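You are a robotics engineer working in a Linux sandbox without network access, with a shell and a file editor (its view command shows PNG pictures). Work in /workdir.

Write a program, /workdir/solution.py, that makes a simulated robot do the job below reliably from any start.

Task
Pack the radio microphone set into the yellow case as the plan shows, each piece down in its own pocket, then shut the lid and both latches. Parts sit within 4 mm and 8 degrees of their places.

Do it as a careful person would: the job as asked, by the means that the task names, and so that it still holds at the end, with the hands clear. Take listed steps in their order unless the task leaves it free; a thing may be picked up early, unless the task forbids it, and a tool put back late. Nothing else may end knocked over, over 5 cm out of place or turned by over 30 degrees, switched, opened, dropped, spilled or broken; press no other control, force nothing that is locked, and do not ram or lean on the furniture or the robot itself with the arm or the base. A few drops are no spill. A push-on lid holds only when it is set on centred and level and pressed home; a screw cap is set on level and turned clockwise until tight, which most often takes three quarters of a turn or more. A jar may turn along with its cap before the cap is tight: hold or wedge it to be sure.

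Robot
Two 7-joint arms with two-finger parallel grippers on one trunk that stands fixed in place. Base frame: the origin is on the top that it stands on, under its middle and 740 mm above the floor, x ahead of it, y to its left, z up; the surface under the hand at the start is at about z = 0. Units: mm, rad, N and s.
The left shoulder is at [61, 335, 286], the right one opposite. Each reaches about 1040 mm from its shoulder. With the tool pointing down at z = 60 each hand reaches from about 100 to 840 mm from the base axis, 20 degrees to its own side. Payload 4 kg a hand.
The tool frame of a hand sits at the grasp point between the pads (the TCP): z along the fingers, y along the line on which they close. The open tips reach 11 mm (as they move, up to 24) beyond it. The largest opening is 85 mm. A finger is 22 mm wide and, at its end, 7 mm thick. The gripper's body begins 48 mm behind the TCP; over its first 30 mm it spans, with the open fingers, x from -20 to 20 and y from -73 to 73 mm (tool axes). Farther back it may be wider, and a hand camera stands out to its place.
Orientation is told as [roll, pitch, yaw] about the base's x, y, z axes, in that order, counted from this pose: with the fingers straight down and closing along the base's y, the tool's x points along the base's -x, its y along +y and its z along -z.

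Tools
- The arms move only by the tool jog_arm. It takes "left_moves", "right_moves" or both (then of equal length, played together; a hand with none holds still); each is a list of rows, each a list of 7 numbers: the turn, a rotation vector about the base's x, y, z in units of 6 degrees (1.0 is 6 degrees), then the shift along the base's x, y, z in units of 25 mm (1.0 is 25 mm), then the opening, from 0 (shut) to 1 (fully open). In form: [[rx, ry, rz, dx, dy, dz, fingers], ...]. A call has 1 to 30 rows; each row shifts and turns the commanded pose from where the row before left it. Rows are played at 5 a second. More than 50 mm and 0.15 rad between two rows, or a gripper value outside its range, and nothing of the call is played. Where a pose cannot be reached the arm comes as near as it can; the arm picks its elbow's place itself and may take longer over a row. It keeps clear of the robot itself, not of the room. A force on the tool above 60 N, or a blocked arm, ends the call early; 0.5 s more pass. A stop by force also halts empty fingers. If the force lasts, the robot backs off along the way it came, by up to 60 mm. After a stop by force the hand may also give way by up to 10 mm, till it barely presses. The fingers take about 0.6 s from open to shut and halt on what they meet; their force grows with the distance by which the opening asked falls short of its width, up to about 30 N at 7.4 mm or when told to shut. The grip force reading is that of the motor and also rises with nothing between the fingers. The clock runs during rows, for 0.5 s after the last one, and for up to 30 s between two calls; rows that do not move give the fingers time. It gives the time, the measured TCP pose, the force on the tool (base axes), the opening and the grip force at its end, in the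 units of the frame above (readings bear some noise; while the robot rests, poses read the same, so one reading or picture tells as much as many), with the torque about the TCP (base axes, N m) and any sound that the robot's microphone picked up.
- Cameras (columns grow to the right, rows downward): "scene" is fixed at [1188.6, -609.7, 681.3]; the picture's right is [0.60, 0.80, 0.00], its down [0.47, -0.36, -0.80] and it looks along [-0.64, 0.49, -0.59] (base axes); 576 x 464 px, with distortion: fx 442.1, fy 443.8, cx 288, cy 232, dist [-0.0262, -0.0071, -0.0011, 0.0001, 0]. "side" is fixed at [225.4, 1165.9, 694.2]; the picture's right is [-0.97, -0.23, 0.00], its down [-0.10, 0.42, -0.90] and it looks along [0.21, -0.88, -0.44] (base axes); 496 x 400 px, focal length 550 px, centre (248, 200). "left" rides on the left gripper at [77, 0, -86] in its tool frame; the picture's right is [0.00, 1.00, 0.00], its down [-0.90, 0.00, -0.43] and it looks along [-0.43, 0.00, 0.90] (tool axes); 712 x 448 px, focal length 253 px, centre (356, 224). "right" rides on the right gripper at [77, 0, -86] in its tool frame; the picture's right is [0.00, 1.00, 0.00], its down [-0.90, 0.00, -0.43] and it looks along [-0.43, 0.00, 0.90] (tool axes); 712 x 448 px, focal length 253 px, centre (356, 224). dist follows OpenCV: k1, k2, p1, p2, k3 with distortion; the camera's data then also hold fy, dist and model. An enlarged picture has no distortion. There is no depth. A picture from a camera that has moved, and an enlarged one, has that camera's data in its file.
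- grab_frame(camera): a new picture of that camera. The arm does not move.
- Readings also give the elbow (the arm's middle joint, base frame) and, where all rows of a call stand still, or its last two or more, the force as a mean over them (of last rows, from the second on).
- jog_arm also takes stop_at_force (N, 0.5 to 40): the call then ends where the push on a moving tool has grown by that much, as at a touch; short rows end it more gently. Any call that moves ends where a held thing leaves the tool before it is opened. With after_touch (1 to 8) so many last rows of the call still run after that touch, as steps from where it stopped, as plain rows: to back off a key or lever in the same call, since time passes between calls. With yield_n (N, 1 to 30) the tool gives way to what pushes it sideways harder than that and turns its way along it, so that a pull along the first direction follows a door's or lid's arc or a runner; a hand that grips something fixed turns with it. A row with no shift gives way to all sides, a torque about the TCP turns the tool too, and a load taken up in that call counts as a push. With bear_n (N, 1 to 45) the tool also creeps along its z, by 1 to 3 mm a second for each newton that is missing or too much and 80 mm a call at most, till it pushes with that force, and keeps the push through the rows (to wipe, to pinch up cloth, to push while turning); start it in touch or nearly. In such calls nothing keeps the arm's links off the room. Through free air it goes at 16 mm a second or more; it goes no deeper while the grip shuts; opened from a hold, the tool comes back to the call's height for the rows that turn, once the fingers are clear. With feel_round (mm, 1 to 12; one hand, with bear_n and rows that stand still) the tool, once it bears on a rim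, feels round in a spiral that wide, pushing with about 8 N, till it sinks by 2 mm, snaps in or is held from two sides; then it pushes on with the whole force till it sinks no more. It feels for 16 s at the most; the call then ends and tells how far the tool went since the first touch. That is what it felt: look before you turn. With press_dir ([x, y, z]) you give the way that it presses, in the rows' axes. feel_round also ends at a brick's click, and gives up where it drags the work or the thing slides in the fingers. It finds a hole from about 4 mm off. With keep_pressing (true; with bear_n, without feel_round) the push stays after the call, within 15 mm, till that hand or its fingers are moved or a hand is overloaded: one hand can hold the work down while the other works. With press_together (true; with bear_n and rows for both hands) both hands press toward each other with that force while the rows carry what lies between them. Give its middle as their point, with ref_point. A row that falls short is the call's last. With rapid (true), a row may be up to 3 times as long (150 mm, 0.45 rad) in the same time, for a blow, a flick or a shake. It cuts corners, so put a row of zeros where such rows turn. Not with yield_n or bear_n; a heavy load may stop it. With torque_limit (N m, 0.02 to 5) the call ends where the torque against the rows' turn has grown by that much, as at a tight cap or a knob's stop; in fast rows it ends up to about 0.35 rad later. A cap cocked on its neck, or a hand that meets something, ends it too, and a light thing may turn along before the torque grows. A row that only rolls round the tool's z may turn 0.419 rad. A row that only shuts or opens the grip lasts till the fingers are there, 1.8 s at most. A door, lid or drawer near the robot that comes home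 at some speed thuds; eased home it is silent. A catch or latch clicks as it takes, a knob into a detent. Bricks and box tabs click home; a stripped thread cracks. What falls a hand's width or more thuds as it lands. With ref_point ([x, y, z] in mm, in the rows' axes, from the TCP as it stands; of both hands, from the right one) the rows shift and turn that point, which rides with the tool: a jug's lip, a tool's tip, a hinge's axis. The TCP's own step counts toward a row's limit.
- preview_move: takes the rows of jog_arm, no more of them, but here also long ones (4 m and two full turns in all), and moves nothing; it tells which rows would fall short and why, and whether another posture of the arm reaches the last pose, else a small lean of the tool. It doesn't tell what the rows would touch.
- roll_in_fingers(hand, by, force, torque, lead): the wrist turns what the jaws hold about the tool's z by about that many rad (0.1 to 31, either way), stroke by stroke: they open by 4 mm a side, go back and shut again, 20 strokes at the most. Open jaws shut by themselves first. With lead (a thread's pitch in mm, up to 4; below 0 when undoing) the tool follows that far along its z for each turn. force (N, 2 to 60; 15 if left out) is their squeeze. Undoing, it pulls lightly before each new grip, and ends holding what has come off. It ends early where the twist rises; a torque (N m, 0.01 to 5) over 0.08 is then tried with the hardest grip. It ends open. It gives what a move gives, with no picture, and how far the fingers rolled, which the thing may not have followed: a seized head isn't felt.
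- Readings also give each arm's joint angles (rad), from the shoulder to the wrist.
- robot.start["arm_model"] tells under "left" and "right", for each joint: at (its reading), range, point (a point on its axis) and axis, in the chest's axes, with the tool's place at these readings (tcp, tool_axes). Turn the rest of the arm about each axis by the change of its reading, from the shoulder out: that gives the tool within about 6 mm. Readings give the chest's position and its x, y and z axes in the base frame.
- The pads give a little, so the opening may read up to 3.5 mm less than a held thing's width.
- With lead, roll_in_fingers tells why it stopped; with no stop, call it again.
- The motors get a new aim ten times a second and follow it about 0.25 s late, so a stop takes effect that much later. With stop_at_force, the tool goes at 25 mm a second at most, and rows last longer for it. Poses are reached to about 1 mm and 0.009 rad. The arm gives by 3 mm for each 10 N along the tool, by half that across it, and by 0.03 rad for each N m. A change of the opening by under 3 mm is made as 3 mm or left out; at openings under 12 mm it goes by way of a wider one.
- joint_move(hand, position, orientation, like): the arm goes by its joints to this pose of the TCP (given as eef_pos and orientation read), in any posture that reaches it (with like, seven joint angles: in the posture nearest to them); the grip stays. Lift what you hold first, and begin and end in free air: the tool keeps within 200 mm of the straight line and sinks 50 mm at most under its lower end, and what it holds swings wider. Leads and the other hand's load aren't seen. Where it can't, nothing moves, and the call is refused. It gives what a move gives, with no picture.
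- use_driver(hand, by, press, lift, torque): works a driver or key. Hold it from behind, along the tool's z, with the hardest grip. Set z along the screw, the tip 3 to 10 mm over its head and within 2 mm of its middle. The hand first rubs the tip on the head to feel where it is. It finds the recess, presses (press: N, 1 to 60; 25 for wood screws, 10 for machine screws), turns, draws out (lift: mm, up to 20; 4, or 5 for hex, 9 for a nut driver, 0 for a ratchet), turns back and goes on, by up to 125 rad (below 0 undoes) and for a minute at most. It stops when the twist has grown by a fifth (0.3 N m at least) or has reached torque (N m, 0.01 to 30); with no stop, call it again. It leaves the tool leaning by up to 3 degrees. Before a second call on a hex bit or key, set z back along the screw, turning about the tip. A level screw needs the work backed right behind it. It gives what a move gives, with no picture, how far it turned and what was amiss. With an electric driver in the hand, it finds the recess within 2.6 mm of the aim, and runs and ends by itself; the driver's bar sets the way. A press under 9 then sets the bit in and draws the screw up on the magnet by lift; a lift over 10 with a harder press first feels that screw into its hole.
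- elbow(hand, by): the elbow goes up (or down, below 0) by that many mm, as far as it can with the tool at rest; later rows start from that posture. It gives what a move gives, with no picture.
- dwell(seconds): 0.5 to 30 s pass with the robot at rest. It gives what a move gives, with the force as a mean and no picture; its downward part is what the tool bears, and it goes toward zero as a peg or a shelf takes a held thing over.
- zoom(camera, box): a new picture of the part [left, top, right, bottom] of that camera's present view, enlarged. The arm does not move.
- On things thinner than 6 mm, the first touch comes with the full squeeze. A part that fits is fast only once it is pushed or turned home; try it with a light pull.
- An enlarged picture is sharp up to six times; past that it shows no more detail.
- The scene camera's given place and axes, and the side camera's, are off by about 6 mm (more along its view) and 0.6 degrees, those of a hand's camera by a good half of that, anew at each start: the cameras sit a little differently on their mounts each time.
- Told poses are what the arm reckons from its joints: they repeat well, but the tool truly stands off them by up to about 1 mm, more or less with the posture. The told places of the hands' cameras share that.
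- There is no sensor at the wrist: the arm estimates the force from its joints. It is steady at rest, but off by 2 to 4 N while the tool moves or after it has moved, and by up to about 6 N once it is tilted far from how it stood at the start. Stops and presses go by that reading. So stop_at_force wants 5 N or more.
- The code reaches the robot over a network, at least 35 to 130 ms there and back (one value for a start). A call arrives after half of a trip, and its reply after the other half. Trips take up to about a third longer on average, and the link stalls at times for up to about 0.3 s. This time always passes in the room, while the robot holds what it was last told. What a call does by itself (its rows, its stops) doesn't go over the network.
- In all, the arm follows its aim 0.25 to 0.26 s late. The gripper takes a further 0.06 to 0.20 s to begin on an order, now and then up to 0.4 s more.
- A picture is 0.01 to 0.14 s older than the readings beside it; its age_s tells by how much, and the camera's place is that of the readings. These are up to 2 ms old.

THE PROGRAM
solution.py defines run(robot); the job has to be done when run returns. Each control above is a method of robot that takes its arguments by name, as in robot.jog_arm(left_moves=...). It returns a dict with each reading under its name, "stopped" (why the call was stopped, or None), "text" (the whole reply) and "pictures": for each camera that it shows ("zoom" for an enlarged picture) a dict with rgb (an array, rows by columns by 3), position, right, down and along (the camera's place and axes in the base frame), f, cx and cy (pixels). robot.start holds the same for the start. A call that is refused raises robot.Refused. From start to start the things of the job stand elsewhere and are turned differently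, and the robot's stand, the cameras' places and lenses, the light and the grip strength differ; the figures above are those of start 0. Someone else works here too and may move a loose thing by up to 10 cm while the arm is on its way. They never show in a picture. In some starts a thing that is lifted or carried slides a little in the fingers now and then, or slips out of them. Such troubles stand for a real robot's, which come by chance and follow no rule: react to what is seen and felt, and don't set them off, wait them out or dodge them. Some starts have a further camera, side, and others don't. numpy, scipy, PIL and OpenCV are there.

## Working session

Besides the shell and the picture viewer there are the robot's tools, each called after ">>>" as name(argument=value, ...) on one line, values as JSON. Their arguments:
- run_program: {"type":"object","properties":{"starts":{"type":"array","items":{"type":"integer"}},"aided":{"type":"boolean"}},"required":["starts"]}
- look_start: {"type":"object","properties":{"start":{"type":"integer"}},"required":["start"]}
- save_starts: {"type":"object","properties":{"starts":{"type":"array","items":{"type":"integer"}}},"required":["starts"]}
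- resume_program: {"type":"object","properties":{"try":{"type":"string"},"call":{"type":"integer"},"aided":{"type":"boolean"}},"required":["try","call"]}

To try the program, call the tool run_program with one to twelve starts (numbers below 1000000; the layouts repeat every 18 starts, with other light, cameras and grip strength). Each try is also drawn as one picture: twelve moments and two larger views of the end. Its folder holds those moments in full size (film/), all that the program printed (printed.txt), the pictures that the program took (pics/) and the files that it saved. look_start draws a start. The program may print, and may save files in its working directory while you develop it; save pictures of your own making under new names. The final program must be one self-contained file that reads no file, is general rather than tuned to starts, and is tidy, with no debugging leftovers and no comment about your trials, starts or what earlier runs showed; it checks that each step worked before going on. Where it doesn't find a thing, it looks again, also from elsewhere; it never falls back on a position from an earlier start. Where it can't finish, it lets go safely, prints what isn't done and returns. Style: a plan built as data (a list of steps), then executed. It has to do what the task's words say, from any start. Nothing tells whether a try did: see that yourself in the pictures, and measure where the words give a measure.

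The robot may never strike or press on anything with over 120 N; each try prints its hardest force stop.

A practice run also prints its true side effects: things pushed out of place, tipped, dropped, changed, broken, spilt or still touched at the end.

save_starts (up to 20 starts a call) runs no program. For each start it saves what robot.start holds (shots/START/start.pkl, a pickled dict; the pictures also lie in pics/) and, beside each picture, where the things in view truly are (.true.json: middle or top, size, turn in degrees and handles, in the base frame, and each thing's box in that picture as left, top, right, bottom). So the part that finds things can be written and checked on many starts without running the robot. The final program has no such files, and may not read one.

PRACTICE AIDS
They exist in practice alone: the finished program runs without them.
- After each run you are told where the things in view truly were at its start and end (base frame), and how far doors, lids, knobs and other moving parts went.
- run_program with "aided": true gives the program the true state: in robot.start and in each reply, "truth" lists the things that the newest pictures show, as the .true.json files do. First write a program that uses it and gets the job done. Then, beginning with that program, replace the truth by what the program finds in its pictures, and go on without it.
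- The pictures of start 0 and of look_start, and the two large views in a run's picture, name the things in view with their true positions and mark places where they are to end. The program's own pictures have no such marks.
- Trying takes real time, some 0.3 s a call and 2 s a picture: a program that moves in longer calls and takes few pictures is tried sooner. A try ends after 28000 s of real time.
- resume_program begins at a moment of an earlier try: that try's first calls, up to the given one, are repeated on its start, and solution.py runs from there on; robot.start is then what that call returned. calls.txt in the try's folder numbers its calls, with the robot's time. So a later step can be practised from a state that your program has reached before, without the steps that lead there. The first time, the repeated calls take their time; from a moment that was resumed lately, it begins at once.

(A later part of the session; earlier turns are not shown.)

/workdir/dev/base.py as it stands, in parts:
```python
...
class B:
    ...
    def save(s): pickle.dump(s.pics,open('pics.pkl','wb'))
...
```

View /tmp/m.png

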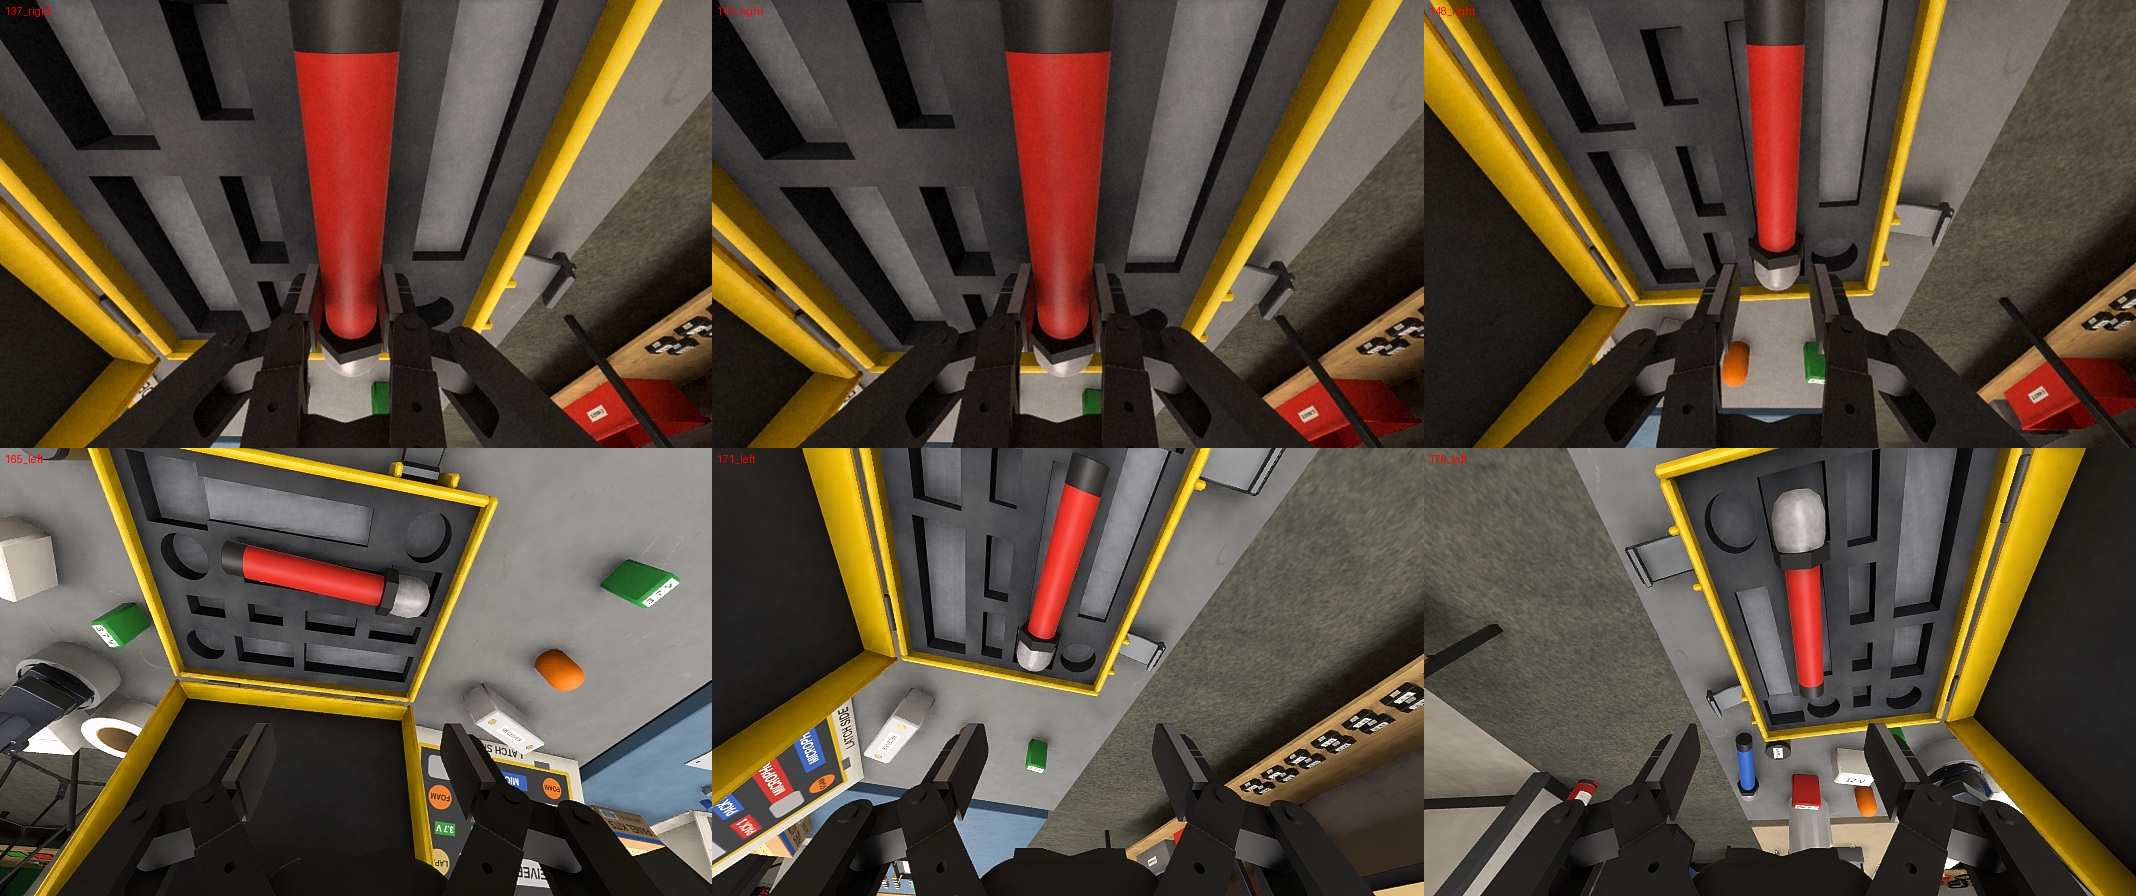

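```bash
cd /workdir && cat src/g_finding.py src/f_outlines.py
```

```text
# ---------------------------------------------------------------- finding things in pictures

Match = namedtuple("Match", "score frame shown")
SURE, LIKELY, FAINT = 0.5, 0.35, 0.3    # scores of a match: believed, worth a closer look, and enough where it is expected
BEYOND_DOUBT = 0.62                     # the score of a match that needs no second try, however the piece lies
LEGIBLE = 0.45                          # the score of a print that is believed


def hints(picture, tint, known=()):
    """Points over the table where the picture shows, outside known solids, a patch that could be a piece; bright ones first."""
    light, view = picture.channel("light"), picture.open_view().copy()
    for solid in known:
        corners = picture.camera.local(solid.frame(lattice(*np.outer(solid.half + 2, (-1, 1)))))
        if corners[:, 2].min() > 10:
            cv2.fillConvexPoly(view, cv2.convexHull(picture.pixels(corners).astype(np.int32)), 0)
    if tint == "pale":
        grey = picture.colours().min(2) > 0.7 * picture.colours().max(2)
        masks = [grey & (light > level) for level in np.arange(0, -1.2, -0.08)]
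    else:
        masks = [picture.channel(tint) > 0.35]
    points = []
    for mask in masks:
        mask = cv2.morphologyEx((mask * view).astype(np.uint8), cv2.MORPH_CLOSE, np.ones((3, 3), np.uint8))
        count, labels, stats, centres = cv2.connectedComponentsWithStats(mask)
        for index in range(1, count):
            point = picture.on_level(centres[index], 55 if tint == "pale" else 30)[0]
            scale, (width, height, area) = picture.scale(point), stats[index, 2:]
            if area < max(130 * scale ** 2, 14, 0.2 * width * height) or max(width, height) > 220 * scale:
                continue
            if tint == "pale":
                gap = cv2.distanceTransform((labels != index).astype(np.uint8), cv2.DIST_L2, 3)
                if np.median(light[gap == 0]) - np.percentile(light[(gap > 2) & (gap < 4 + 18 * scale)], 88) < 0.1:
                    continue
            if unit(picture.camera.origin - point)[2] > 0.45 and all(np.linalg.norm(point - other) > 14 for other in points):
                points.append(point)
    return points


def judge(picture, edges, frame, blockers):
    """How well the picture shows a thing at a frame, and what share of its edges is in view."""
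    listed = edges(frame.local(picture.camera.origin))
    count = sum(len(points) for _, points, _, _ in traced(picture, listed, picture.camera.inverse() @ frame, blockers))
    return Match(search([picture], edges, [frame], 0, 1.0, blockers)[0][0], frame, count / sum(len(edge.points) for edge in listed))


def settle(pictures, kind, frame, blockers, spread=(4, 4, 0, 0, 0, 0.12)):
    """A piece's frame fitted to pictures; spread is along and about the base's axes."""
    edges = piece_edges(kind)

    def moved(change):
        return Frame(frame.origin + change[:3], spin(change[3:]) @ frame.axes)

    def sight(picture):
        camera = picture.camera.inverse()
        return Sight(picture, edges, lambda change: camera @ moved(change), blockers)

    found = moved(fit([sight(picture) for picture in pictures], np.maximum(spread, 1e-6)).change)
    scores, _, shown = zip(*(judge(picture, edges, found, blockers) for picture in pictures))
    return Match(np.mean(scores), found, np.mean(shown))


def standing(kind, point, yaw):
    return Frame.flat(*point[:2], yaw) @ rests(kind)[0][0]


def match(picture, kind, near, reach, blockers):
    """The best match for a piece of this kind that stands on the table near a point."""
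    def best(frames, reach):
        found = search([picture], piece_edges(kind), frames, reach, max(3.0, reach / 6, 2 / picture.scale(near)), blockers)
        return max((settle([picture], kind, frame, blockers) for _, frame in found[:4]), key=lambda option: option.score)

    span = 360 if kind.form == "mic" else 180 if kind.text else 1
    first = best([standing(kind, near, yaw) for yaw in np.radians(np.arange(0, span, min(12.0, 800 / kind.size[0])))], reach)
    if kind.form != "mic":
        return first
    # a microphone's body also fits when it is slid along or turned end for end
    slid = [standing(kind, first.frame((x, 0, 0)), first.frame.yaw + yaw)
            for x in range(-60, 61, 4) for yaw in np.radians([0, 176, 180, 184])]
    return max(first, best(slid, 3), key=lambda option: option.score)


def match_fallen(pictures, kind, near, known, movable):
    """The best match, in pictures from several sides, for a piece that lies near a point in whatever way."""
    edges, blockers, skin = piece_edges(kind), Solids(known), Piece(kind, Frame()).skin()
    to_floor = (POCKET_FLOOR - FOAM_TOP) * UP
    firm = Solids(solid._replace(frame=solid.frame.shifted(to_floor)) if solid.name == "foam" else solid
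                  for solid in known if solid.name not in movable)
    dice = np.random.default_rng(0)

    def merit(score, frame, tolerance):
        """A score, less for sinking into things that it cannot have pushed aside."""
        return score + 0.04 * min(firm.clearance(frame(skin[:, :3])[None], skin[:, 3])[0] + tolerance, 0)

    attitudes = [turn(yaw=yaw) @ rest.axes for rest, _ in rests(kind) for yaw in np.radians(range(0, 360, 12))]
    attitudes += list(Rotation.random(300 if kind.form == "round" else 900, 0).as_matrix())
    frames = [Frame(near, axes) for axes in attitudes]
    for step, reach in ((7, 28), (4, 12), (2.5, 5)):
        found = sorted(search(pictures, edges, frames, reach, step, blockers, reach), key=lambda pair: -merit(*pair, step + 2))
        frames = [Frame(frame.origin, spin(dice.normal(0, size * step, 3)) @ frame.axes) for _, frame in found[:30] for size in np.linspace(0, 0.025, 8)]
    options = [settle(pictures, kind, frame, blockers, (3, 3, 3, 0.08, 0.08, 0.08)) for _, frame in found[:10]]
    return max((option._replace(score=merit(option.score, option.frame, 4)) for option in options), key=lambda option: option.score)


def ink(image):
    """The print in a picture of a label, cropped and at a standard size, with mean 0 and norm 1."""
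    rows, columns = (np.flatnonzero(np.sort(image, axis=axis).take(-2, axis=axis) > 0.45 * image.max()) for axis in (1, 0))
    if min(len(rows), len(columns)) < 4:
        return np.zeros((16, 64))
    image = cv2.resize(image[rows[0]:rows[-1] + 1, columns[0]:columns[-1] + 1], (64, 16), interpolation=cv2.INTER_AREA)
    image = cv2.GaussianBlur(image, (0, 0), 1.3)
    return (image - image.mean()) / max(np.linalg.norm(image - image.mean()), 1e-6)


def read_label(picture, kind, frame):
    """How well a piece's print matches as the frame stands, and turned half round."""
    length, width = np.subtract(kind.label or (58, 20), 2.5)
    x, y = np.meshgrid(np.arange(-length / 2, length / 2, 0.25), np.arange(width / 2, -width / 2, -0.25))
    face = sample(picture.colours(), picture.project(frame(np.dstack([x, y, np.full_like(x, kind.size[2] / 2)])))).max(2)
    seen = ink(np.maximum(np.percentile(face, 75) - face, 0))
    sheet = Image.new("L", (400, 80))
    ImageDraw.Draw(sheet).text((10, 5), kind.text, 255, ImageFont.load_default(48), stroke_width=1)
    printed = ink(np.asarray(sheet, np.float32))
    return (seen * printed).sum(), (seen[::-1, ::-1] * printed).sum()


def oriented(pictures, kind, frame):
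    """Of the frames that give a piece the same outline, the one that its print, or the lack of it, tells."""
    def legibility(option):
        facing = [picture for picture in pictures if unit(option.local(picture.camera.origin))[2] > 0.35]
        return max((read_label(picture, kind, option)[0] for picture in facing), default=LEGIBLE)

    if kind.form == "mic":
        return Frame(frame.origin, turn(pitch=-np.arcsin(frame.axes[2, 0]), yaw=frame.yaw))
    if not kind.text:
        return frame
    twins = lattice([0], range(0, 360, 6)) if kind.form == "round" else lattice([0, 180], [0, 180])
    return max((frame @ Frame(axes=turn(roll, 0, yaw)) for roll, yaw in np.radians(twins)), key=legibility)


def see_held(picture, kind, grasp):
    """How a piece lies in the fingers, as a match in the tool's frame; it may have slid or swung from where it was gripped."""
    edges, camera, tool, gripped = piece_edges(kind), picture.camera.inverse(), picture.tool, grasp.frame.inverse()
    down = unit(-tool.axes[2] * (1, 0, 1))
    axes = np.c_[np.cross((0, 1, 0), down), (0, 1, 0), down]
    squash = min(picture.opening / grasp.width, 1) if kind is WINDSHIELD else 1
    pivot = np.array([0, 0, tip_reach(picture.opening) - 8])

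    def fitted(aside, slide, swing):
        def moved(change):
            return nudge(np.r_[pivot + axes @ (change[:3] + (aside, 0, slide)), change[3:6] + (0, swing, 0)]) @ gripped.shifted(-pivot)

        def seen(change):
            return tool @ Frame(axes=np.diag([1, squash + change[6], 1])) @ moved(change)

        sight = Sight(picture, edges, lambda change: camera @ seen(change), None)
        change = fit([sight], (1.3, 0.8, 2.5, 0.008, 0.015, 0.008, 0.06)).change
        found = judge(picture, edges, seen(change), None)._replace(frame=moved(change))
        return found.score - 0.012 * min(np.linalg.norm(found.frame.origin - gripped.origin), 20) - 0.1 * bool(swing), found

    options = [fitted(0, slide, 0) for slide in range(0, 21, 5)]
    if kind is not WINDSHIELD and max(found.score for _, found in options) < SURE:
        swung = lattice([0], (0, 6, 12), np.radians(range(-50, 51, 4)))
        off_centre = lattice([aside for aside in range(-65, 66, 5) if 0 < abs(aside) < kind.size[0] / 2], (0, 7), [0])
        options += [option for option in itertools.starmap(fitted, np.r_[swung, off_centre]) if option[1].score > SURE]
    return max(options, key=lambda option: option[0])[1]


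def match_plan(picture, around, reach):
    """The best match for the plan's board: by its colours, and by how much of its drawing then fits."""
    score, board = locate([picture], board_marks(), around, reach)
    board, found = refine(picture, sheet_edges, board, (10, 10, 0, 0, 0, 0.05), reaches=(12, 8, 5, 3))
    return Match(min(score, 0.8 * found.support), board, 1.0)


def match_shut_case(picture, near):
    """The frame of the case near a frame if a bright lid covers its dark foam, else None; a strong light bleaches its hue."""
    top = lattice(range(-140, 141, 20), range(-100, 101, 20), [LID_TOP])
    frames = [near @ Frame.flat(0, 0, yaw) for yaw in np.radians(np.arange(-6, 7, 2))]
    for edges in map(shut_case_edges, ("yellow", "light")):
        frame, found = refine(picture, edges, search([picture], edges, frames, 24, 4)[0][1], (4, 4, 0, 0, 0, 0.03))
        pixels = picture.project(frame(top))
        if found.support > 0.75 and np.mean(sample(picture.open_view() * (picture.channel("light") > -0.7), pixels)) > 0.7:
            return frame
    return None


def latch_angle(picture, case, x, expected):
    """(score, angle) at which a picture best shows a latch: by its outline, and by where it hides the case's yellow."""
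    shifts, top = np.outer(np.arange(-4, 5), case.axes[:, 0]), lattice((-10, 0, 10), range(-24, 3, 2), [60])
    ledge = case(lattice(x + np.array([-8, 0, 8]), (-132, -129), [77]))

    def yellow(points):
        return sample(picture.channel("yellow"), picture.project(points))

    def score(angle):
        frame = case @ latch_frame(x, angle)
        bare = ~Solids([block("", frame, (-18, -28, 55), (18, 2.5, 62))]).hide(picture.camera.origin, ledge)
        return (shift_scores(picture, latch_edges, frame, shifts, 1.5).max() - yellow(frame(top)).mean()
                - 0.3 * np.mean(bare * (1 - yellow(ledge))) + 0.06 * (abs(angle - expected) < 0.06))

    return max((score(angle), angle) for angle in np.radians(range(-3, 74)))


def calibrate(case, pictures):
    """The case's frame, each camera's true seat and the fit, from each hand's pictures of the empty case."""
    edges = open_case_edges(POCKETS)
    spread, sights = [8, 8, 0.03] + [3, 3, 4, 0.005, 0.005, 0.005] * len(pictures), []

    def sight(picture, mount, stray):
        def place(change):
            camera = picture.told.shifted(change[stray:stray + 3]) @ nudge(change[mount:mount + 6])
            return camera.inverse() @ case @ Frame.flat(*change[:3])
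        return Sight(picture, edges, place, None)

    for index, own in enumerate(pictures):
        for picture in own:
            sights.append(sight(picture, 3 + 6 * index, len(spread)))
            spread += [0.5, 0.5, 0.5]
    found = fit(sights, spread, (10, 7, 5, 3, 2, 1.2, 1))
    mounts = [nudge(found.change[3 + 6 * index:9 + 6 * index]) for index in range(len(pictures))]
    return case @ Frame.flat(*found.change[:3]), mounts, found
# ---------------------------------------------------------------- how the things look

def loop_edge(corners, channel, sense, spacing=3.0, trim=1.2):
    """Points along a closed convex loop, clear of the corners of its longer sides."""
    corners = np.array(corners, float)
    points, along = [], []
    for a, b in zip(corners, np.roll(corners, -1, axis=0)):
        length = np.linalg.norm(b - a)
        if length > 1:
            count = max(int((length - 2 * trim) / spacing), 1)
            points.append(a + np.outer(trim + (np.arange(count) + 0.5) / count * (length - 2 * trim), (b - a) / length))
            along.append(np.tile((b - a) / length, (count, 1)))
    points = np.concatenate(points)
    return Edge(points, np.concatenate(along), unit(points - corners.mean(0)), channel, sense)


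def only(edge, keep, **changes):
    return edge._replace(points=edge.points[keep], along=edge.along[keep], outward=edge.outward[keep], **changes)


def silhouette(vertices, eye, channel, sense, spacing=3.0):
    """The outline of a convex body."""
    seen = rod("", eye, vertices.mean(0), 1).frame.axes.T @ (vertices - eye).T
    hull = cv2.convexHull((1000 * seen[:2] / np.maximum(seen[2], 1)).T.astype(np.float32).copy(), returnPoints=False)
    return loop_edge(vertices[hull.ravel()], channel, sense, spacing)


def bevelled(half, bevel):
    return np.array([np.multiply(signs, half - bevel * (np.arange(3) != axis))
                     for signs in itertools.product((-1, 1), repeat=3) for axis in range(3)])


def lathed(profile):
    """Vertices of a body of revolution from (z, radius) pairs."""
    return np.concatenate([circle(0, 0, z, radius) for z, radius in profile])


WINDSHIELD_SHAPE = lathed([(-30, 18.9), (-27, 21), (11, 21), (21.8, 18), (28.3, 10.6), (30, 0.5)])
TIN_SHAPE = lathed([(-26, 20.5), (18, 21), (26, 21)])
MIC_BODY = lathed([(-82.3, MIC_RADIUS), (49, MIC_RADIUS)])[:, [2, 0, 1]]
MIC_TAIL = lathed([(-101, MIC_RADIUS), (-82.3, MIC_RADIUS)])[:, [2, 0, 1]]
MIC_HEAD = lathed([(61, 20), (84, 20), (93.5, 17), (99.5, 10), (101, 0.5)])[:, [2, 0, 1]]
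MIC_RING = np.concatenate([circle(0, 0, x, 24, 6) for x in (49, 61)])[:, [2, 0, 1]]


def mic_edges(kind, eye):
    body = silhouette(MIC_BODY, eye, kind.tint, 1)
    clear = ~Solids([rod("", (49, 0, 0), (61, 0, 0), 21)]).hide(eye, body.points, spare=0.5)
    edges = [only(body, clear & (np.abs(body.along[:, 0]) > 0.9))]
    for x, side in ((-82.3, -1), (49, 1)):
        rim = loop_edge(circle(0, 0, x, MIC_RADIUS)[:, [2, 0, 1]], kind.tint, 1)
        facing = (unit(eye - rim.points) * rim.outward).sum(1) > 0.25
        if side < 0 or eye[0] < 47:
            edges.append(only(rim._replace(outward=np.tile([side, 0.0, 0.0], (len(rim.points), 1))), facing))
    if eye[0] > 51:
        ring = loop_edge(MIC_RING[:6], kind.tint, -1, spacing=2.0)
        reach = (ring.points - eye) * ((ring.points[:, 2:] - 12) / (eye[2] - ring.points[:, 2:])) + ring.points
        edges.append(only(ring, (ring.points[:, 2] > 12) & (np.abs(reach[:, 1]) < 9)))
    ring, tail, head = (silhouette(shape, eye, "light", sense, 2.0) for shape, sense in ((MIC_RING, -1), (MIC_TAIL, -1), (MIC_HEAD, 0)))
    return edges + [only(ring, np.abs(ring.points[:, 1]) > 19), only(tail, tail.points[:, 0] < -85), only(head, head.points[:, 0] > 86)]


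def piece_edges(kind):
    """A function that lists a piece's edges as seen from a point in its frame."""
    half = np.array(kind.size) / 2

    def edges(eye):
        if kind.form == "mic":
            return mic_edges(kind, eye)
        if kind is WINDSHIELD:
            return [silhouette(WINDSHIELD_SHAPE, eye, kind.tint, 1)]
        if kind is TIN:
            body = silhouette(TIN_SHAPE, eye, kind.tint, 1)
            out = [only(body, body.points[:, 2] < 12), loop_edge(circle(0, 0, half[2], 20.3), "light", 0)]
        elif kind.tint == "pale":
            out = [silhouette(bevelled(half, kind.bevel), eye, "light", 0)]
        else:
            out = [silhouette(bevelled(half, kind.bevel), eye, kind.tint, 1)]
        if unit(eye - half * UP)[2] > 0.3:
            if kind.label:
                label = oblong(0, 0, half[2] + 0.2, *kind.label)
                channel, sense = ("light", 1) if kind in (TIN, RECEIVER) else (kind.tint, -1)
                out.append(loop_edge(label, channel, sense, 7.0 if kind is RECEIVER else 3.0))
            if kind is RECEIVER:
                out += [loop_edge(circle(x, 0, half[2] + 0.5, 6, 14), "gold", 1) for x in (-54, 54)]
        return out

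    return edges


def pocket_rims(pocket):
    """The upper edge of a pocket, in the case frame."""
    kind, frame = pocket.kinds[0], Frame.flat(pocket.x, pocket.y, pocket.yaw, FOAM_TOP)
    if kind.form == "round":
        return [loop_edge(frame(circle(0, 0, 0, kind.size[0] / 2 + 1.5, 32)), "light", 0)]
    if kind.form == "box":
        return [loop_edge(frame(oblong(0, 0, 0, kind.size[0] + 3, kind.size[1] + 3)), "light", 0, 4.0, 2.5)]
    rims = [loop_edge(frame(oblong(x, 0, 0, length, width)), "light", 0, 5.0, 2.5) for x, length, width in ((-27, 152, 33), (76, 54, 51))]
    return [only(rim, np.abs(frame.local(rim.points)[:, 0] - 49) > 1) for rim in rims]


def joined(edges):
    return Edge(*(np.concatenate([edge[i] for edge in edges]) for i in range(3)), edges[0].channel, edges[0].sense)


def steepness(edge, eye):
    """Above 0 where the inner face of a wall that hangs from an edge shows."""
    inward = np.cross(edge.along, UP)
    inward *= -np.sign((inward * edge.outward).sum(1, keepdims=True))
    return ((eye - edge.points) * inward).sum(1) / np.maximum(eye[2] - edge.points[:, 2], 1)


def open_case_edges(empty):
    """A function that lists the edges of the open case's tray with these pockets empty."""
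    rims = joined([rim for pocket in empty for rim in pocket_rims(pocket)]) if empty else None
    foot = loop_edge(oblong(0, 0, FOAM_TOP, 314.6, 234.8), "yellow", -1, 5.0, 6)
    crown = loop_edge(oblong(0, 0, RIM - 1, 317, 236.5), "yellow", -1, 5.0, 6)

    def edges(eye):
        out = [only(foot, steepness(foot, eye) > -0.045), only(crown, steepness(crown, eye) < -0.05)]
        if rims:
            slope = steepness(rims, eye)
            out += [only(rims, slope > 0.12, sense=-1), only(rims, slope < -0.02, sense=1)]
        return out

    return edges


def shut_case_edges(channel):
    """A function that lists the outline of the shut case, but for where its latches, ledge, tab and hinges stand out."""
    fittings = Solids([block("", Frame(), (-130, -134, 0), (130, -126, 82)), block("", Frame(), (-42, -158, 80), (42, -120, 98)),
                       block("", Frame(), (-135, 126, 45), (135, 136, 78))])

    def edges(eye):
        outline = silhouette(bevelled(np.array([165, 125, 55.0]), 3.0) + 55 * UP, eye, channel, 1, 6.0)
        x, y, z = outline.points.T
        return [only(outline, ~fittings.hide(eye, eye + 3 * (outline.points - eye)) & ((y > -115) | (np.abs(x) > 135) | (z > 100)))]

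    return edges


def latch_edges(eye):
    """The outer end of a latch's finger tab, the inner end of its hook and, where they show, its sides, in its own frame."""
    tab = silhouette(bevelled(np.array([15, 8, 2.2]), 0.8) + (0, -20.5, 57), eye, "light", 0, 2.0)
    hook = silhouette(bevelled(np.array([18, 7, 2.2]), 0.8) + (0, -4.5, 59.5), eye, "light", 0, 2.0)
    plate = loop_edge([(-18, -9, 12), (18, -9, 12), (18, -9, 48), (-18, -9, 48)], "light", 0, 2.0)
    return [only(tab, tab.points[:, 1] < -15), only(hook, hook.points[:, 1] > -9),
            only(plate, (np.abs(plate.along[:, 2]) > 0.5) & (eye[1] > eye[2] / 2))]


def case_marks():
    """The open case: a yellow rim on tray and lid, and none inside them or round the tray."""
    def ring(length, width, z):
        return loop_edge(oblong(0, 0, z, length, width), None, 0, 30.0).points

    lid = lid_frame(LID_OPEN)
    crest = lid([(x, -250, z) for x in np.linspace(-150, 150, 7) for z in (6, 40)])
    return [(["yellow"], ring(323, 243, RIM), 1.0), (["yellow"], crest.round(), 0.3),
            (["yellow"], ring(275, 195, RIM), -0.7), (["yellow"], ring(375, 295, 0), -0.3)]


def patch(pocket):
    """Points on the plan's drawing of a piece, clear of its print."""
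    length, width = (120, 26) if pocket.kinds[0].form == "mic" else np.multiply(pocket.kinds[0].size[:2], 0.85)
    points = [(x * length / 2 - 22 * (pocket.kinds[0].form == "mic"), y * 0.8 * width / 2, 0) for x in (-0.7, 0, 0.7) for y in (-1, 1)]
    return on_sheet(Frame.flat(pocket.x, pocket.y, pocket.yaw)(points))


def board_marks():
    """The plan: coloured patches on a dark ground."""
    def patches(tint):
        return np.concatenate([patch(pocket) for pocket in POCKETS if pocket.kinds[0].tint in tint]).round()

    ground = on_sheet([(x, y, 0) for x in np.linspace(-135, 135, 7) for y in (-57, 0, 44)]).round()
    return [(["red", "blue"], patches(("red", "blue")), 0.5), (["orange"], patches(("orange",)), 0.3),
            (["green"], patches(("green",)), 0.2), (list(HUES), ground, -0.5)]


def sheet_edges(_):
    """The plan's yellow frame and coloured bars."""
    return [loop_edge(on_sheet(oblong(0, 0, 0, 314, 234)), "yellow", -1, 10.0, 10),
            *(loop_edge(on_sheet(circle(pocket.x, pocket.y, 0, 21.5, 16)), "orange", 1) for pocket in POCKETS if WINDSHIELD in pocket.kinds)]
```

```bash
cd /workdir && cat src/e_pictures.py; grep -n "def look" -A25 src/h_hand.py; cat dev/vis.py
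```

```text
# ---------------------------------------------------------------- pictures and edge fitting

HUES = {"red": (1, 13), "orange": (27, 9), "gold": (42, 12), "yellow": (57, 15), "green": (130, 32), "blue": (219, 20)}
STRONG_EDGE = {"light": 0.22, "tint": 0.3}      # the step across an edge that counts in full


class Picture:
    """A picture with its camera; a hand's picture also knows where the fingers hide the view."""

    def __init__(self, shot, mount=None, tool=None, opening=None):
        self.rgb = shot["rgb"]
        self.told = Frame(shot["position"], np.c_[shot["right"], shot["down"], shot["along"]])
        self.mount, self.tool, self.opening = mount or Frame(), tool, opening
        self.focal = np.float32([shot["f"], shot.get("fy") or shot["f"]])
        self.centre = np.float32([shot["cx"] - 0.5, shot["cy"] - 0.5])
        self.distortion = shot.get("dist")
        self.size = np.array(self.rgb.shape[1::-1])
        self.cache = {}

    @property
    def camera(self):
        return self.told @ self.mount

    def pixels(self, seen):
        """Pixel positions of points in the camera's frame."""
        flat = np.clip(seen[..., :2] / np.maximum(seen[..., 2:], 1e-3), -20, 20)
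        if self.distortion is not None:
            square = np.minimum((flat ** 2).sum(-1, keepdims=True), 2)
            flat = flat * (1 + self.distortion[0] * square + self.distortion[1] * square ** 2)
        return flat * self.focal + self.centre

    def project(self, points):
        return self.pixels(self.camera.local(points))

    def on_level(self, pixels, height):
        """Where the rays through pixels meet a level plane."""
        camera = self.camera
        rays = np.c_[(np.atleast_2d(pixels) - self.centre) / self.focal, np.ones(len(np.atleast_2d(pixels)))] @ camera.axes.T
        return camera.origin + rays * (height - camera.origin[2]) / np.minimum(rays[:, 2:], -1e-3)

    def scale(self, point):
        """Pixels for each millimetre at a point."""
        return self.focal[0] / max(self.camera.local(point)[2], 20)

    def open_view(self):
        """1 where the picture shows the room, 0 at its border and where the hand is in the way."""
        if "open" not in self.cache:
            mask = np.zeros(self.rgb.shape[:2], np.uint8)
            mask[2:-2, 2:-2] = 1
            if self.tool is not None:
                spheres = hand_spheres(self.opening)
                seen = self.camera.local(self.tool(spheres[:, :3]))
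                ring = np.array([(np.cos(a), np.sin(a), 0) for a in np.arange(10) * np.pi / 5])
                for centre, radius in zip(seen, spheres[:, 3] + 2.2):
                    if centre[2] > radius + 5:
                        edge = centre + radius * ring @ rod("", (0, 0, 0), centre, 1).frame.axes.T
                        cv2.fillConvexPoly(mask, np.round(self.pixels(edge)).astype(np.int32), 0)
            self.cache["open"] = mask.astype(np.float32)
        return self.cache["open"]

    def colours(self):
        """The picture from 0 to 1, with the cast of the light taken out."""
        if "colours" not in self.cache:
            rgb = cv2.GaussianBlur(self.rgb.astype(np.float32) / 255, (0, 0), 0.7)
            some = rgb[::4, ::4].reshape(-1, 3)
            some = some[(some.max(1) > 0.18) & (some.max(1) < 0.97)]
            cast = np.ones(3, np.float32)
            for greyness in (0.6, 0.78):
                grey = some[(some / cast).min(1) > greyness * (some / cast).max(1)]
                if len(grey) > 300:
                    cast = np.median(grey / grey.mean(1, keepdims=True), axis=0)
            self.cache["colours"] = rgb / cast
        return self.cache["colours"]

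    def channel(self, name):
        """The log of the brightness ("light"), or how strongly each pixel has one of HUES (0 to 1)."""
        if name not in self.cache:
            rgb = self.colours()
            if name == "light":
                self.cache[name] = np.log(rgb.mean(2) + 0.05)
            else:
                if "hsv" not in self.cache:
                    self.cache["hsv"] = cv2.split(cv2.cvtColor(rgb, cv2.COLOR_RGB2HSV))
                hue, saturation, value = self.cache["hsv"]
                middle, spread = HUES[name]
                vivid = np.clip((saturation * value / (value + 0.04) - 0.12) / 0.45, 0, 1)
                self.cache[name] = vivid * np.exp(-0.5 * (((hue - middle + 180) % 360 - 180) / spread) ** 4)
        return self.cache[name]

    def slopes(self, name, blur):
        """A channel's gradient, scaled so that a strong edge gives 1 at any blur."""
        key = (name, round(blur, 1))
        if key not in self.cache:
            smooth = cv2.GaussianBlur(self.channel(name), (0, 0), blur)
            gain = np.float32(2.5 * np.hypot(blur, 1.1) / STRONG_EDGE.get(name, STRONG_EDGE["tint"]))
            self.cache[key] = np.dstack(np.gradient(smooth)[::-1]) * gain
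        return self.cache[key]


def sample(image, pixels):
    """An image's values at pixel positions of any shape; 0 outside."""
    flat = pixels.reshape(-1, 2).astype(np.float32)
    padded = np.resize(flat, (len(flat) // 256 + 1, 256, 2))
    values = cv2.remap(image, padded, None, cv2.INTER_LINEAR).reshape(-1, *image.shape[2:])
    return values[:len(flat)].reshape(*pixels.shape[:-1], *image.shape[2:])


# Points on an edge of a thing, the edge's direction, a direction to its outer side, the channel that shows it,
# and whether that channel is higher inside (1), lower inside (-1) or either (0).
Edge = namedtuple("Edge", "points along outward channel sense")
# A thing in a picture: edges(eye) lists its edges as seen from a point in its frame, and place(change) is its
# frame in the camera's after a change of the fitted values.
Sight = namedtuple("Sight", "picture edges place blockers")
Fit = namedtuple("Fit", "change support count")


def traced(picture, edges, frame, blockers):
    """Those points of edges that are in view, with their pixels and outward normals; frame is in the camera's."""
    for edge in edges:
        seen = frame(edge.points)
        pixels = picture.pixels(seen)
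        normals = unit(picture.pixels(frame(edge.points + edge.along)) - pixels)[:, ::-1] * (1, -1)
        normals *= np.sign(((picture.pixels(frame(edge.points + edge.outward)) - pixels) * normals).sum(1, keepdims=True))
        shown = (seen[:, 2] > 15) & (sample(picture.open_view(), pixels) > 0.99)
        if blockers is not None and shown.any():
            shown[shown] = ~blockers.hide(picture.camera.origin, picture.camera(seen[shown]))
        if shown.any():
            yield edge, edge.points[shown], pixels[shown], normals[shown]


def response(picture, edge, pixels, normals, blur):
    """How well the picture shows an edge at these pixels."""
    fall = -(sample(picture.slopes(edge.channel, blur), pixels) * normals).sum(-1)
    return fall * edge.sense if edge.sense else np.abs(fall)


def lattice(*axes):
    return np.array(list(itertools.product(*axes)), float)


def shift_scores(picture, edges, frame, shifts, step, blockers=None):
    """How well a thing's edges lie on the picture's after each of some shifts that are a step apart."""
    camera = picture.camera
    blur = np.clip(0.5 * step * picture.scale(frame.origin), 1, 8).round()
    total, count = np.zeros(len(shifts)), 0
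    local = camera.inverse() @ frame
    for edge, points, _, normals in traced(picture, edges(frame.local(camera.origin)), local, blockers):
        pixels = picture.pixels(np.float32(local(points)) + np.float32(shifts @ camera.axes)[:, None])
        total += np.tanh(np.maximum(response(picture, edge, pixels, np.float32(normals), blur), 0)).sum(1)
        count += len(points)
    return total / (count + 8)


def search(pictures, edges, frames, reach, step, blockers=None, rise=0.0):
    """(score, frame), best first, for the shift of each frame that best lays a thing's edges on those of the pictures."""
    level = np.arange(-reach, reach + 1e-6, step)
    shifts, found = lattice(level, level, np.arange(-rise, rise + 1e-6, step)), []
    for frame in frames:
        scores = np.mean([shift_scores(picture, edges, frame, shifts, step, blockers) for picture in pictures], axis=0)
        found.append((scores.max(), frame.shifted(shifts[np.argmax(scores)])))
    return sorted(found, key=lambda pair: -pair[0])


def locate(pictures, marks, around, reach, swing=np.pi, step=8.0):
    """(score, frame) of the level placement around a frame at which the pictures best show (hues, points, weight) marks."""
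    margin = int(max(np.linalg.norm(points[:, :2], axis=1).max() for _, points, _ in marks) / step) + 1
    count = int(reach / step)
    axis = step * np.arange(-count - margin, count + margin + 1)
    x, y = np.meshgrid(axis + around.origin[0], axis + around.origin[1], indexing="ij")
    yaws = around.yaw + np.arange(-swing, swing, 0.05)
    side = 2 * count + 1
    scores = np.zeros((len(yaws), side, side), np.float32)
    for hues, points, weight in marks:
        layers = [np.dstack([cv2.GaussianBlur(sum(map(p.channel, hues)), (0, 0), 1), np.ones_like(p.open_view())]) * p.open_view()[..., None]
                  for p in pictures]
        for height in np.unique(points[:, 2]):
            level = np.dstack([x, y, np.full_like(x, height)])
            total = sum(sample(layer, picture.project(level)) for picture, layer in zip(pictures, layers))
            plan = total[..., 0] / np.maximum(total[..., 1], 1) * weight / len(points)
            for score, yaw in zip(scores, yaws):
                for i, j, _ in np.round(points[points[:, 2] == height] @ turn(yaw=yaw).T / step).astype(int) + margin:
                    score += plan[i:i + side, j:j + side]
    k, i, j = np.unravel_index(np.argmax(scores), scores.shape)
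    return scores[k, i, j], Frame.flat(x[i + margin, 0], y[0, j + margin], yaws[k])


def edge_offsets(picture, edge, pixels, normals, reach):
    """How far along its normal each point finds its edge, and how clearly."""
    steps = np.arange(-reach - 1.5, reach + 1.51, 0.5)
    line = pixels[:, None] + steps[:, None] * normals[:, None]
    sideways = 1.5 * normals[:, None, ::-1] * (1, -1)
    strength = sum(response(picture, edge, line + side * sideways, normals[:, None], 0.7) for side in (-1, 0, 1)) / 3
    peaks = (strength >= np.roll(strength, 1, 1)) & (strength > np.roll(strength, -1, 1)) & (np.abs(steps) <= reach)
    merit = np.where(peaks, np.sqrt(np.maximum(strength, 0)) * np.exp(-0.5 * (steps / reach) ** 2), 0)
    best, rows = np.argmax(merit, axis=1), np.arange(len(pixels))
    clear = np.where(merit[rows, best] > 0, np.clip(strength[rows, best], 0, 1), 0)
    colours = sum(sample(picture.colours(), line + side * sideways) for side in (-1, 0, 1))
    strength = np.linalg.norm(np.gradient(colours, axis=1), axis=2)
    best = np.clip(np.argmax(strength * (np.abs(steps - steps[best, None]) <= 2), axis=1), 1, len(steps) - 2)
    before, peak, after = (strength[rows, best + i] for i in (-1, 0, 1))
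    between_steps = np.clip(0.5 * (after - before) / np.maximum(2 * peak - before - after, 1e-6), -1, 1)
    return steps[best] + 0.5 * between_steps, clear


def fit(sights, spread, reaches=(3.0, 2.0, 1.2, 1.0)):
    """The change, with the given prior spread, that lays edges on their pictures; reaches are in mm."""
    spread = np.array(spread, float)
    change, support, count = np.zeros(len(spread)), 0.0, 0
    for reach in reaches:
        slopes, offsets, weights, tolerances = [], [], [], []
        for picture, edges, place, blockers in sights:
            frame = place(change)
            nudged = [place(change + 1e-3 * step) for step in np.diag(spread)]
            for edge, points, pixels, normals in traced(picture, edges(frame.inverse().origin), frame, blockers):
                scale = picture.focal[0] / np.median(frame(points)[:, 2])
                width = max(reach * scale, 2.5)
                offset, clear = edge_offsets(picture, edge, pixels, normals, width)
                slopes.append(np.array([((picture.pixels(other(points)) - pixels) * normals).sum(1) * 1e3 for other in nudged]).T)
                offsets.append(offset)
                weights.append(np.where(clear > 0.2, clear, 0))
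                tolerances.append(np.full(len(points), max(0.3 * width, 0.9)))
        if not slopes:
            return Fit(change, 0.0, 0)
        slopes, offsets, weights, tolerances = map(np.concatenate, (slopes, offsets, weights, tolerances))
        trust = min(1.0, 40 * len(sights) / len(offsets))
        step = np.zeros(len(spread))
        for _ in range(6):
            left = (offsets - slopes @ step) / tolerances
            weighted = slopes * (trust * weights / tolerances ** 2 / (1 + left ** 2) ** 1.5)[:, None]
            step = np.linalg.solve(weighted.T @ slopes + np.eye(len(spread)), weighted.T @ offsets - change / spread)
        change = change + step * spread
        count = len(offsets)
        support = np.mean((weights > 0) & (np.abs(offsets - slopes @ step) < 2 * tolerances))
    return Fit(change, support, count)


def nudge(change):
    """A small motion from three shifts and a rotation vector."""
    return Frame(change[:3], spin(change[3:]))


def refine(picture, edges, frame, spread, blockers=None, **options):
    """A thing's frame fitted to one picture, and the fit; spread is about its own axes (shifts, then turns)."""
    local = picture.camera.inverse() @ frame
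    found = fit([Sight(picture, edges, lambda change: local @ nudge(change), blockers)], np.maximum(spread, 1e-6), **options)
    return frame @ nudge(found.change), found
155:    def look(self, centre=None, radius=0.0):
156-        """A new picture; given a ball, one that is enlarged to show it."""
157-        wide = self.first_picture
158-        if centre is not None:
159-            corners = np.array(list(itertools.product((-1, 1), repeat=3))) * (radius, radius, 0.4 * radius)
160-            pixels = wide.pixels(self.eye(self.pose).local(centre) + corners)
161-            half = wide.size / 2 * np.clip((np.ptp(pixels, axis=0) / wide.size).max(), 1 / 6, 1)
162-            if half[0] < 0.4 * wide.size[0]:
163-                middle = np.clip((pixels.min(0) + pixels.max(0)) / 2, half, wide.size - half)
164-                box = np.r_[middle - half, middle + half].tolist()
165-                return self.picture(self.robot.zoom(camera=self.side, box=box)["pictures"]["zoom"])
166-        return self.picture(self.robot.grab_frame(camera=self.side)["pictures"][self.side])
167-
168-    def shares(self, pose, points, facing, near, blockers):
169-        """How well (0 to 1) the camera shows each point from a pose; it shows best from within near."""
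170-        eye = self.eye(pose)
171-        seen = eye.local(points)
172-        shares = (seen[:, 2] > 60) * sample(self.field, self.first_picture.pixels(seen))
173-        shares *= np.clip(near / np.linalg.norm(seen, axis=1), 0, 1) ** 2 * np.clip((unit(eye.origin - points) @ facing - 0.5) / 0.3, 0, 1)
174-        shares[shares > 0] *= ~blockers.hide(eye.origin, points[shares > 0])
175-        return shares
import sys; sys.path.insert(0,'/workdir/dev')
from lib import *
import time
globals().update(load())
from mont import mont
def pic(p,mount=None):
    return Picture(p,mount,Frame(p['tcp'],p['R']) if 'tcp' in p else None,p.get('opening'))
def overlay(P,edges,frame,blockers=None,im=None,reach=1.0):
    im=P.rgb.copy() if im is None else im; loc=P.camera.inverse()@frame
    for e,pts,px,n in traced(P,edges(loc.inverse().origin),loc,blockers):
        w=max(reach*P.focal[0]/np.median(loc(pts)[:,2]),2.5); o,c=edge_offsets(P,e,px,n,w)
        for u,oo,cc in zip(px,o,c): cv2.circle(im,tuple(np.round(u*16).astype(int)),20,(0,255,0) if cc>.2 and abs(oo)<max(.6*w,1.8) else (255,0,255),-1,cv2.LINE_AA,4)
    return im
def pics(run):
    import glob
    D=pickle.load(open(glob.glob(f'/workdir/runs/{run}')[0]+'/pics.pkl','rb'))
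    for d in D: d['rgb']=cv2.imdecode(d['jpg'],1)
    return D
def mpic(d): return pic(d,Frame(*d['mount']))
```

```bash
cd /workdir && python - <<'E'
from PIL import Image, ImageDraw
ns='019_right 027_right 032_right 037_right 050_left 055_left 062_left 074_right 117_right'.split()
W,H=712,448;c=3
im=Image.new('RGB',(W*c,H*3))
for k,n in enumerate(ns):
    p=Image.open(f'runs/040_start188/pics/{n}.png').convert('RGB'); p.thumbnail((W,H)); ImageDraw.Draw(p).text((5,5),n,fill=(255,0,0)); im.paste(p,(k%c*W,k//c*H))
im.save('/tmp/m.png')
E
```

```text
(no output)
```

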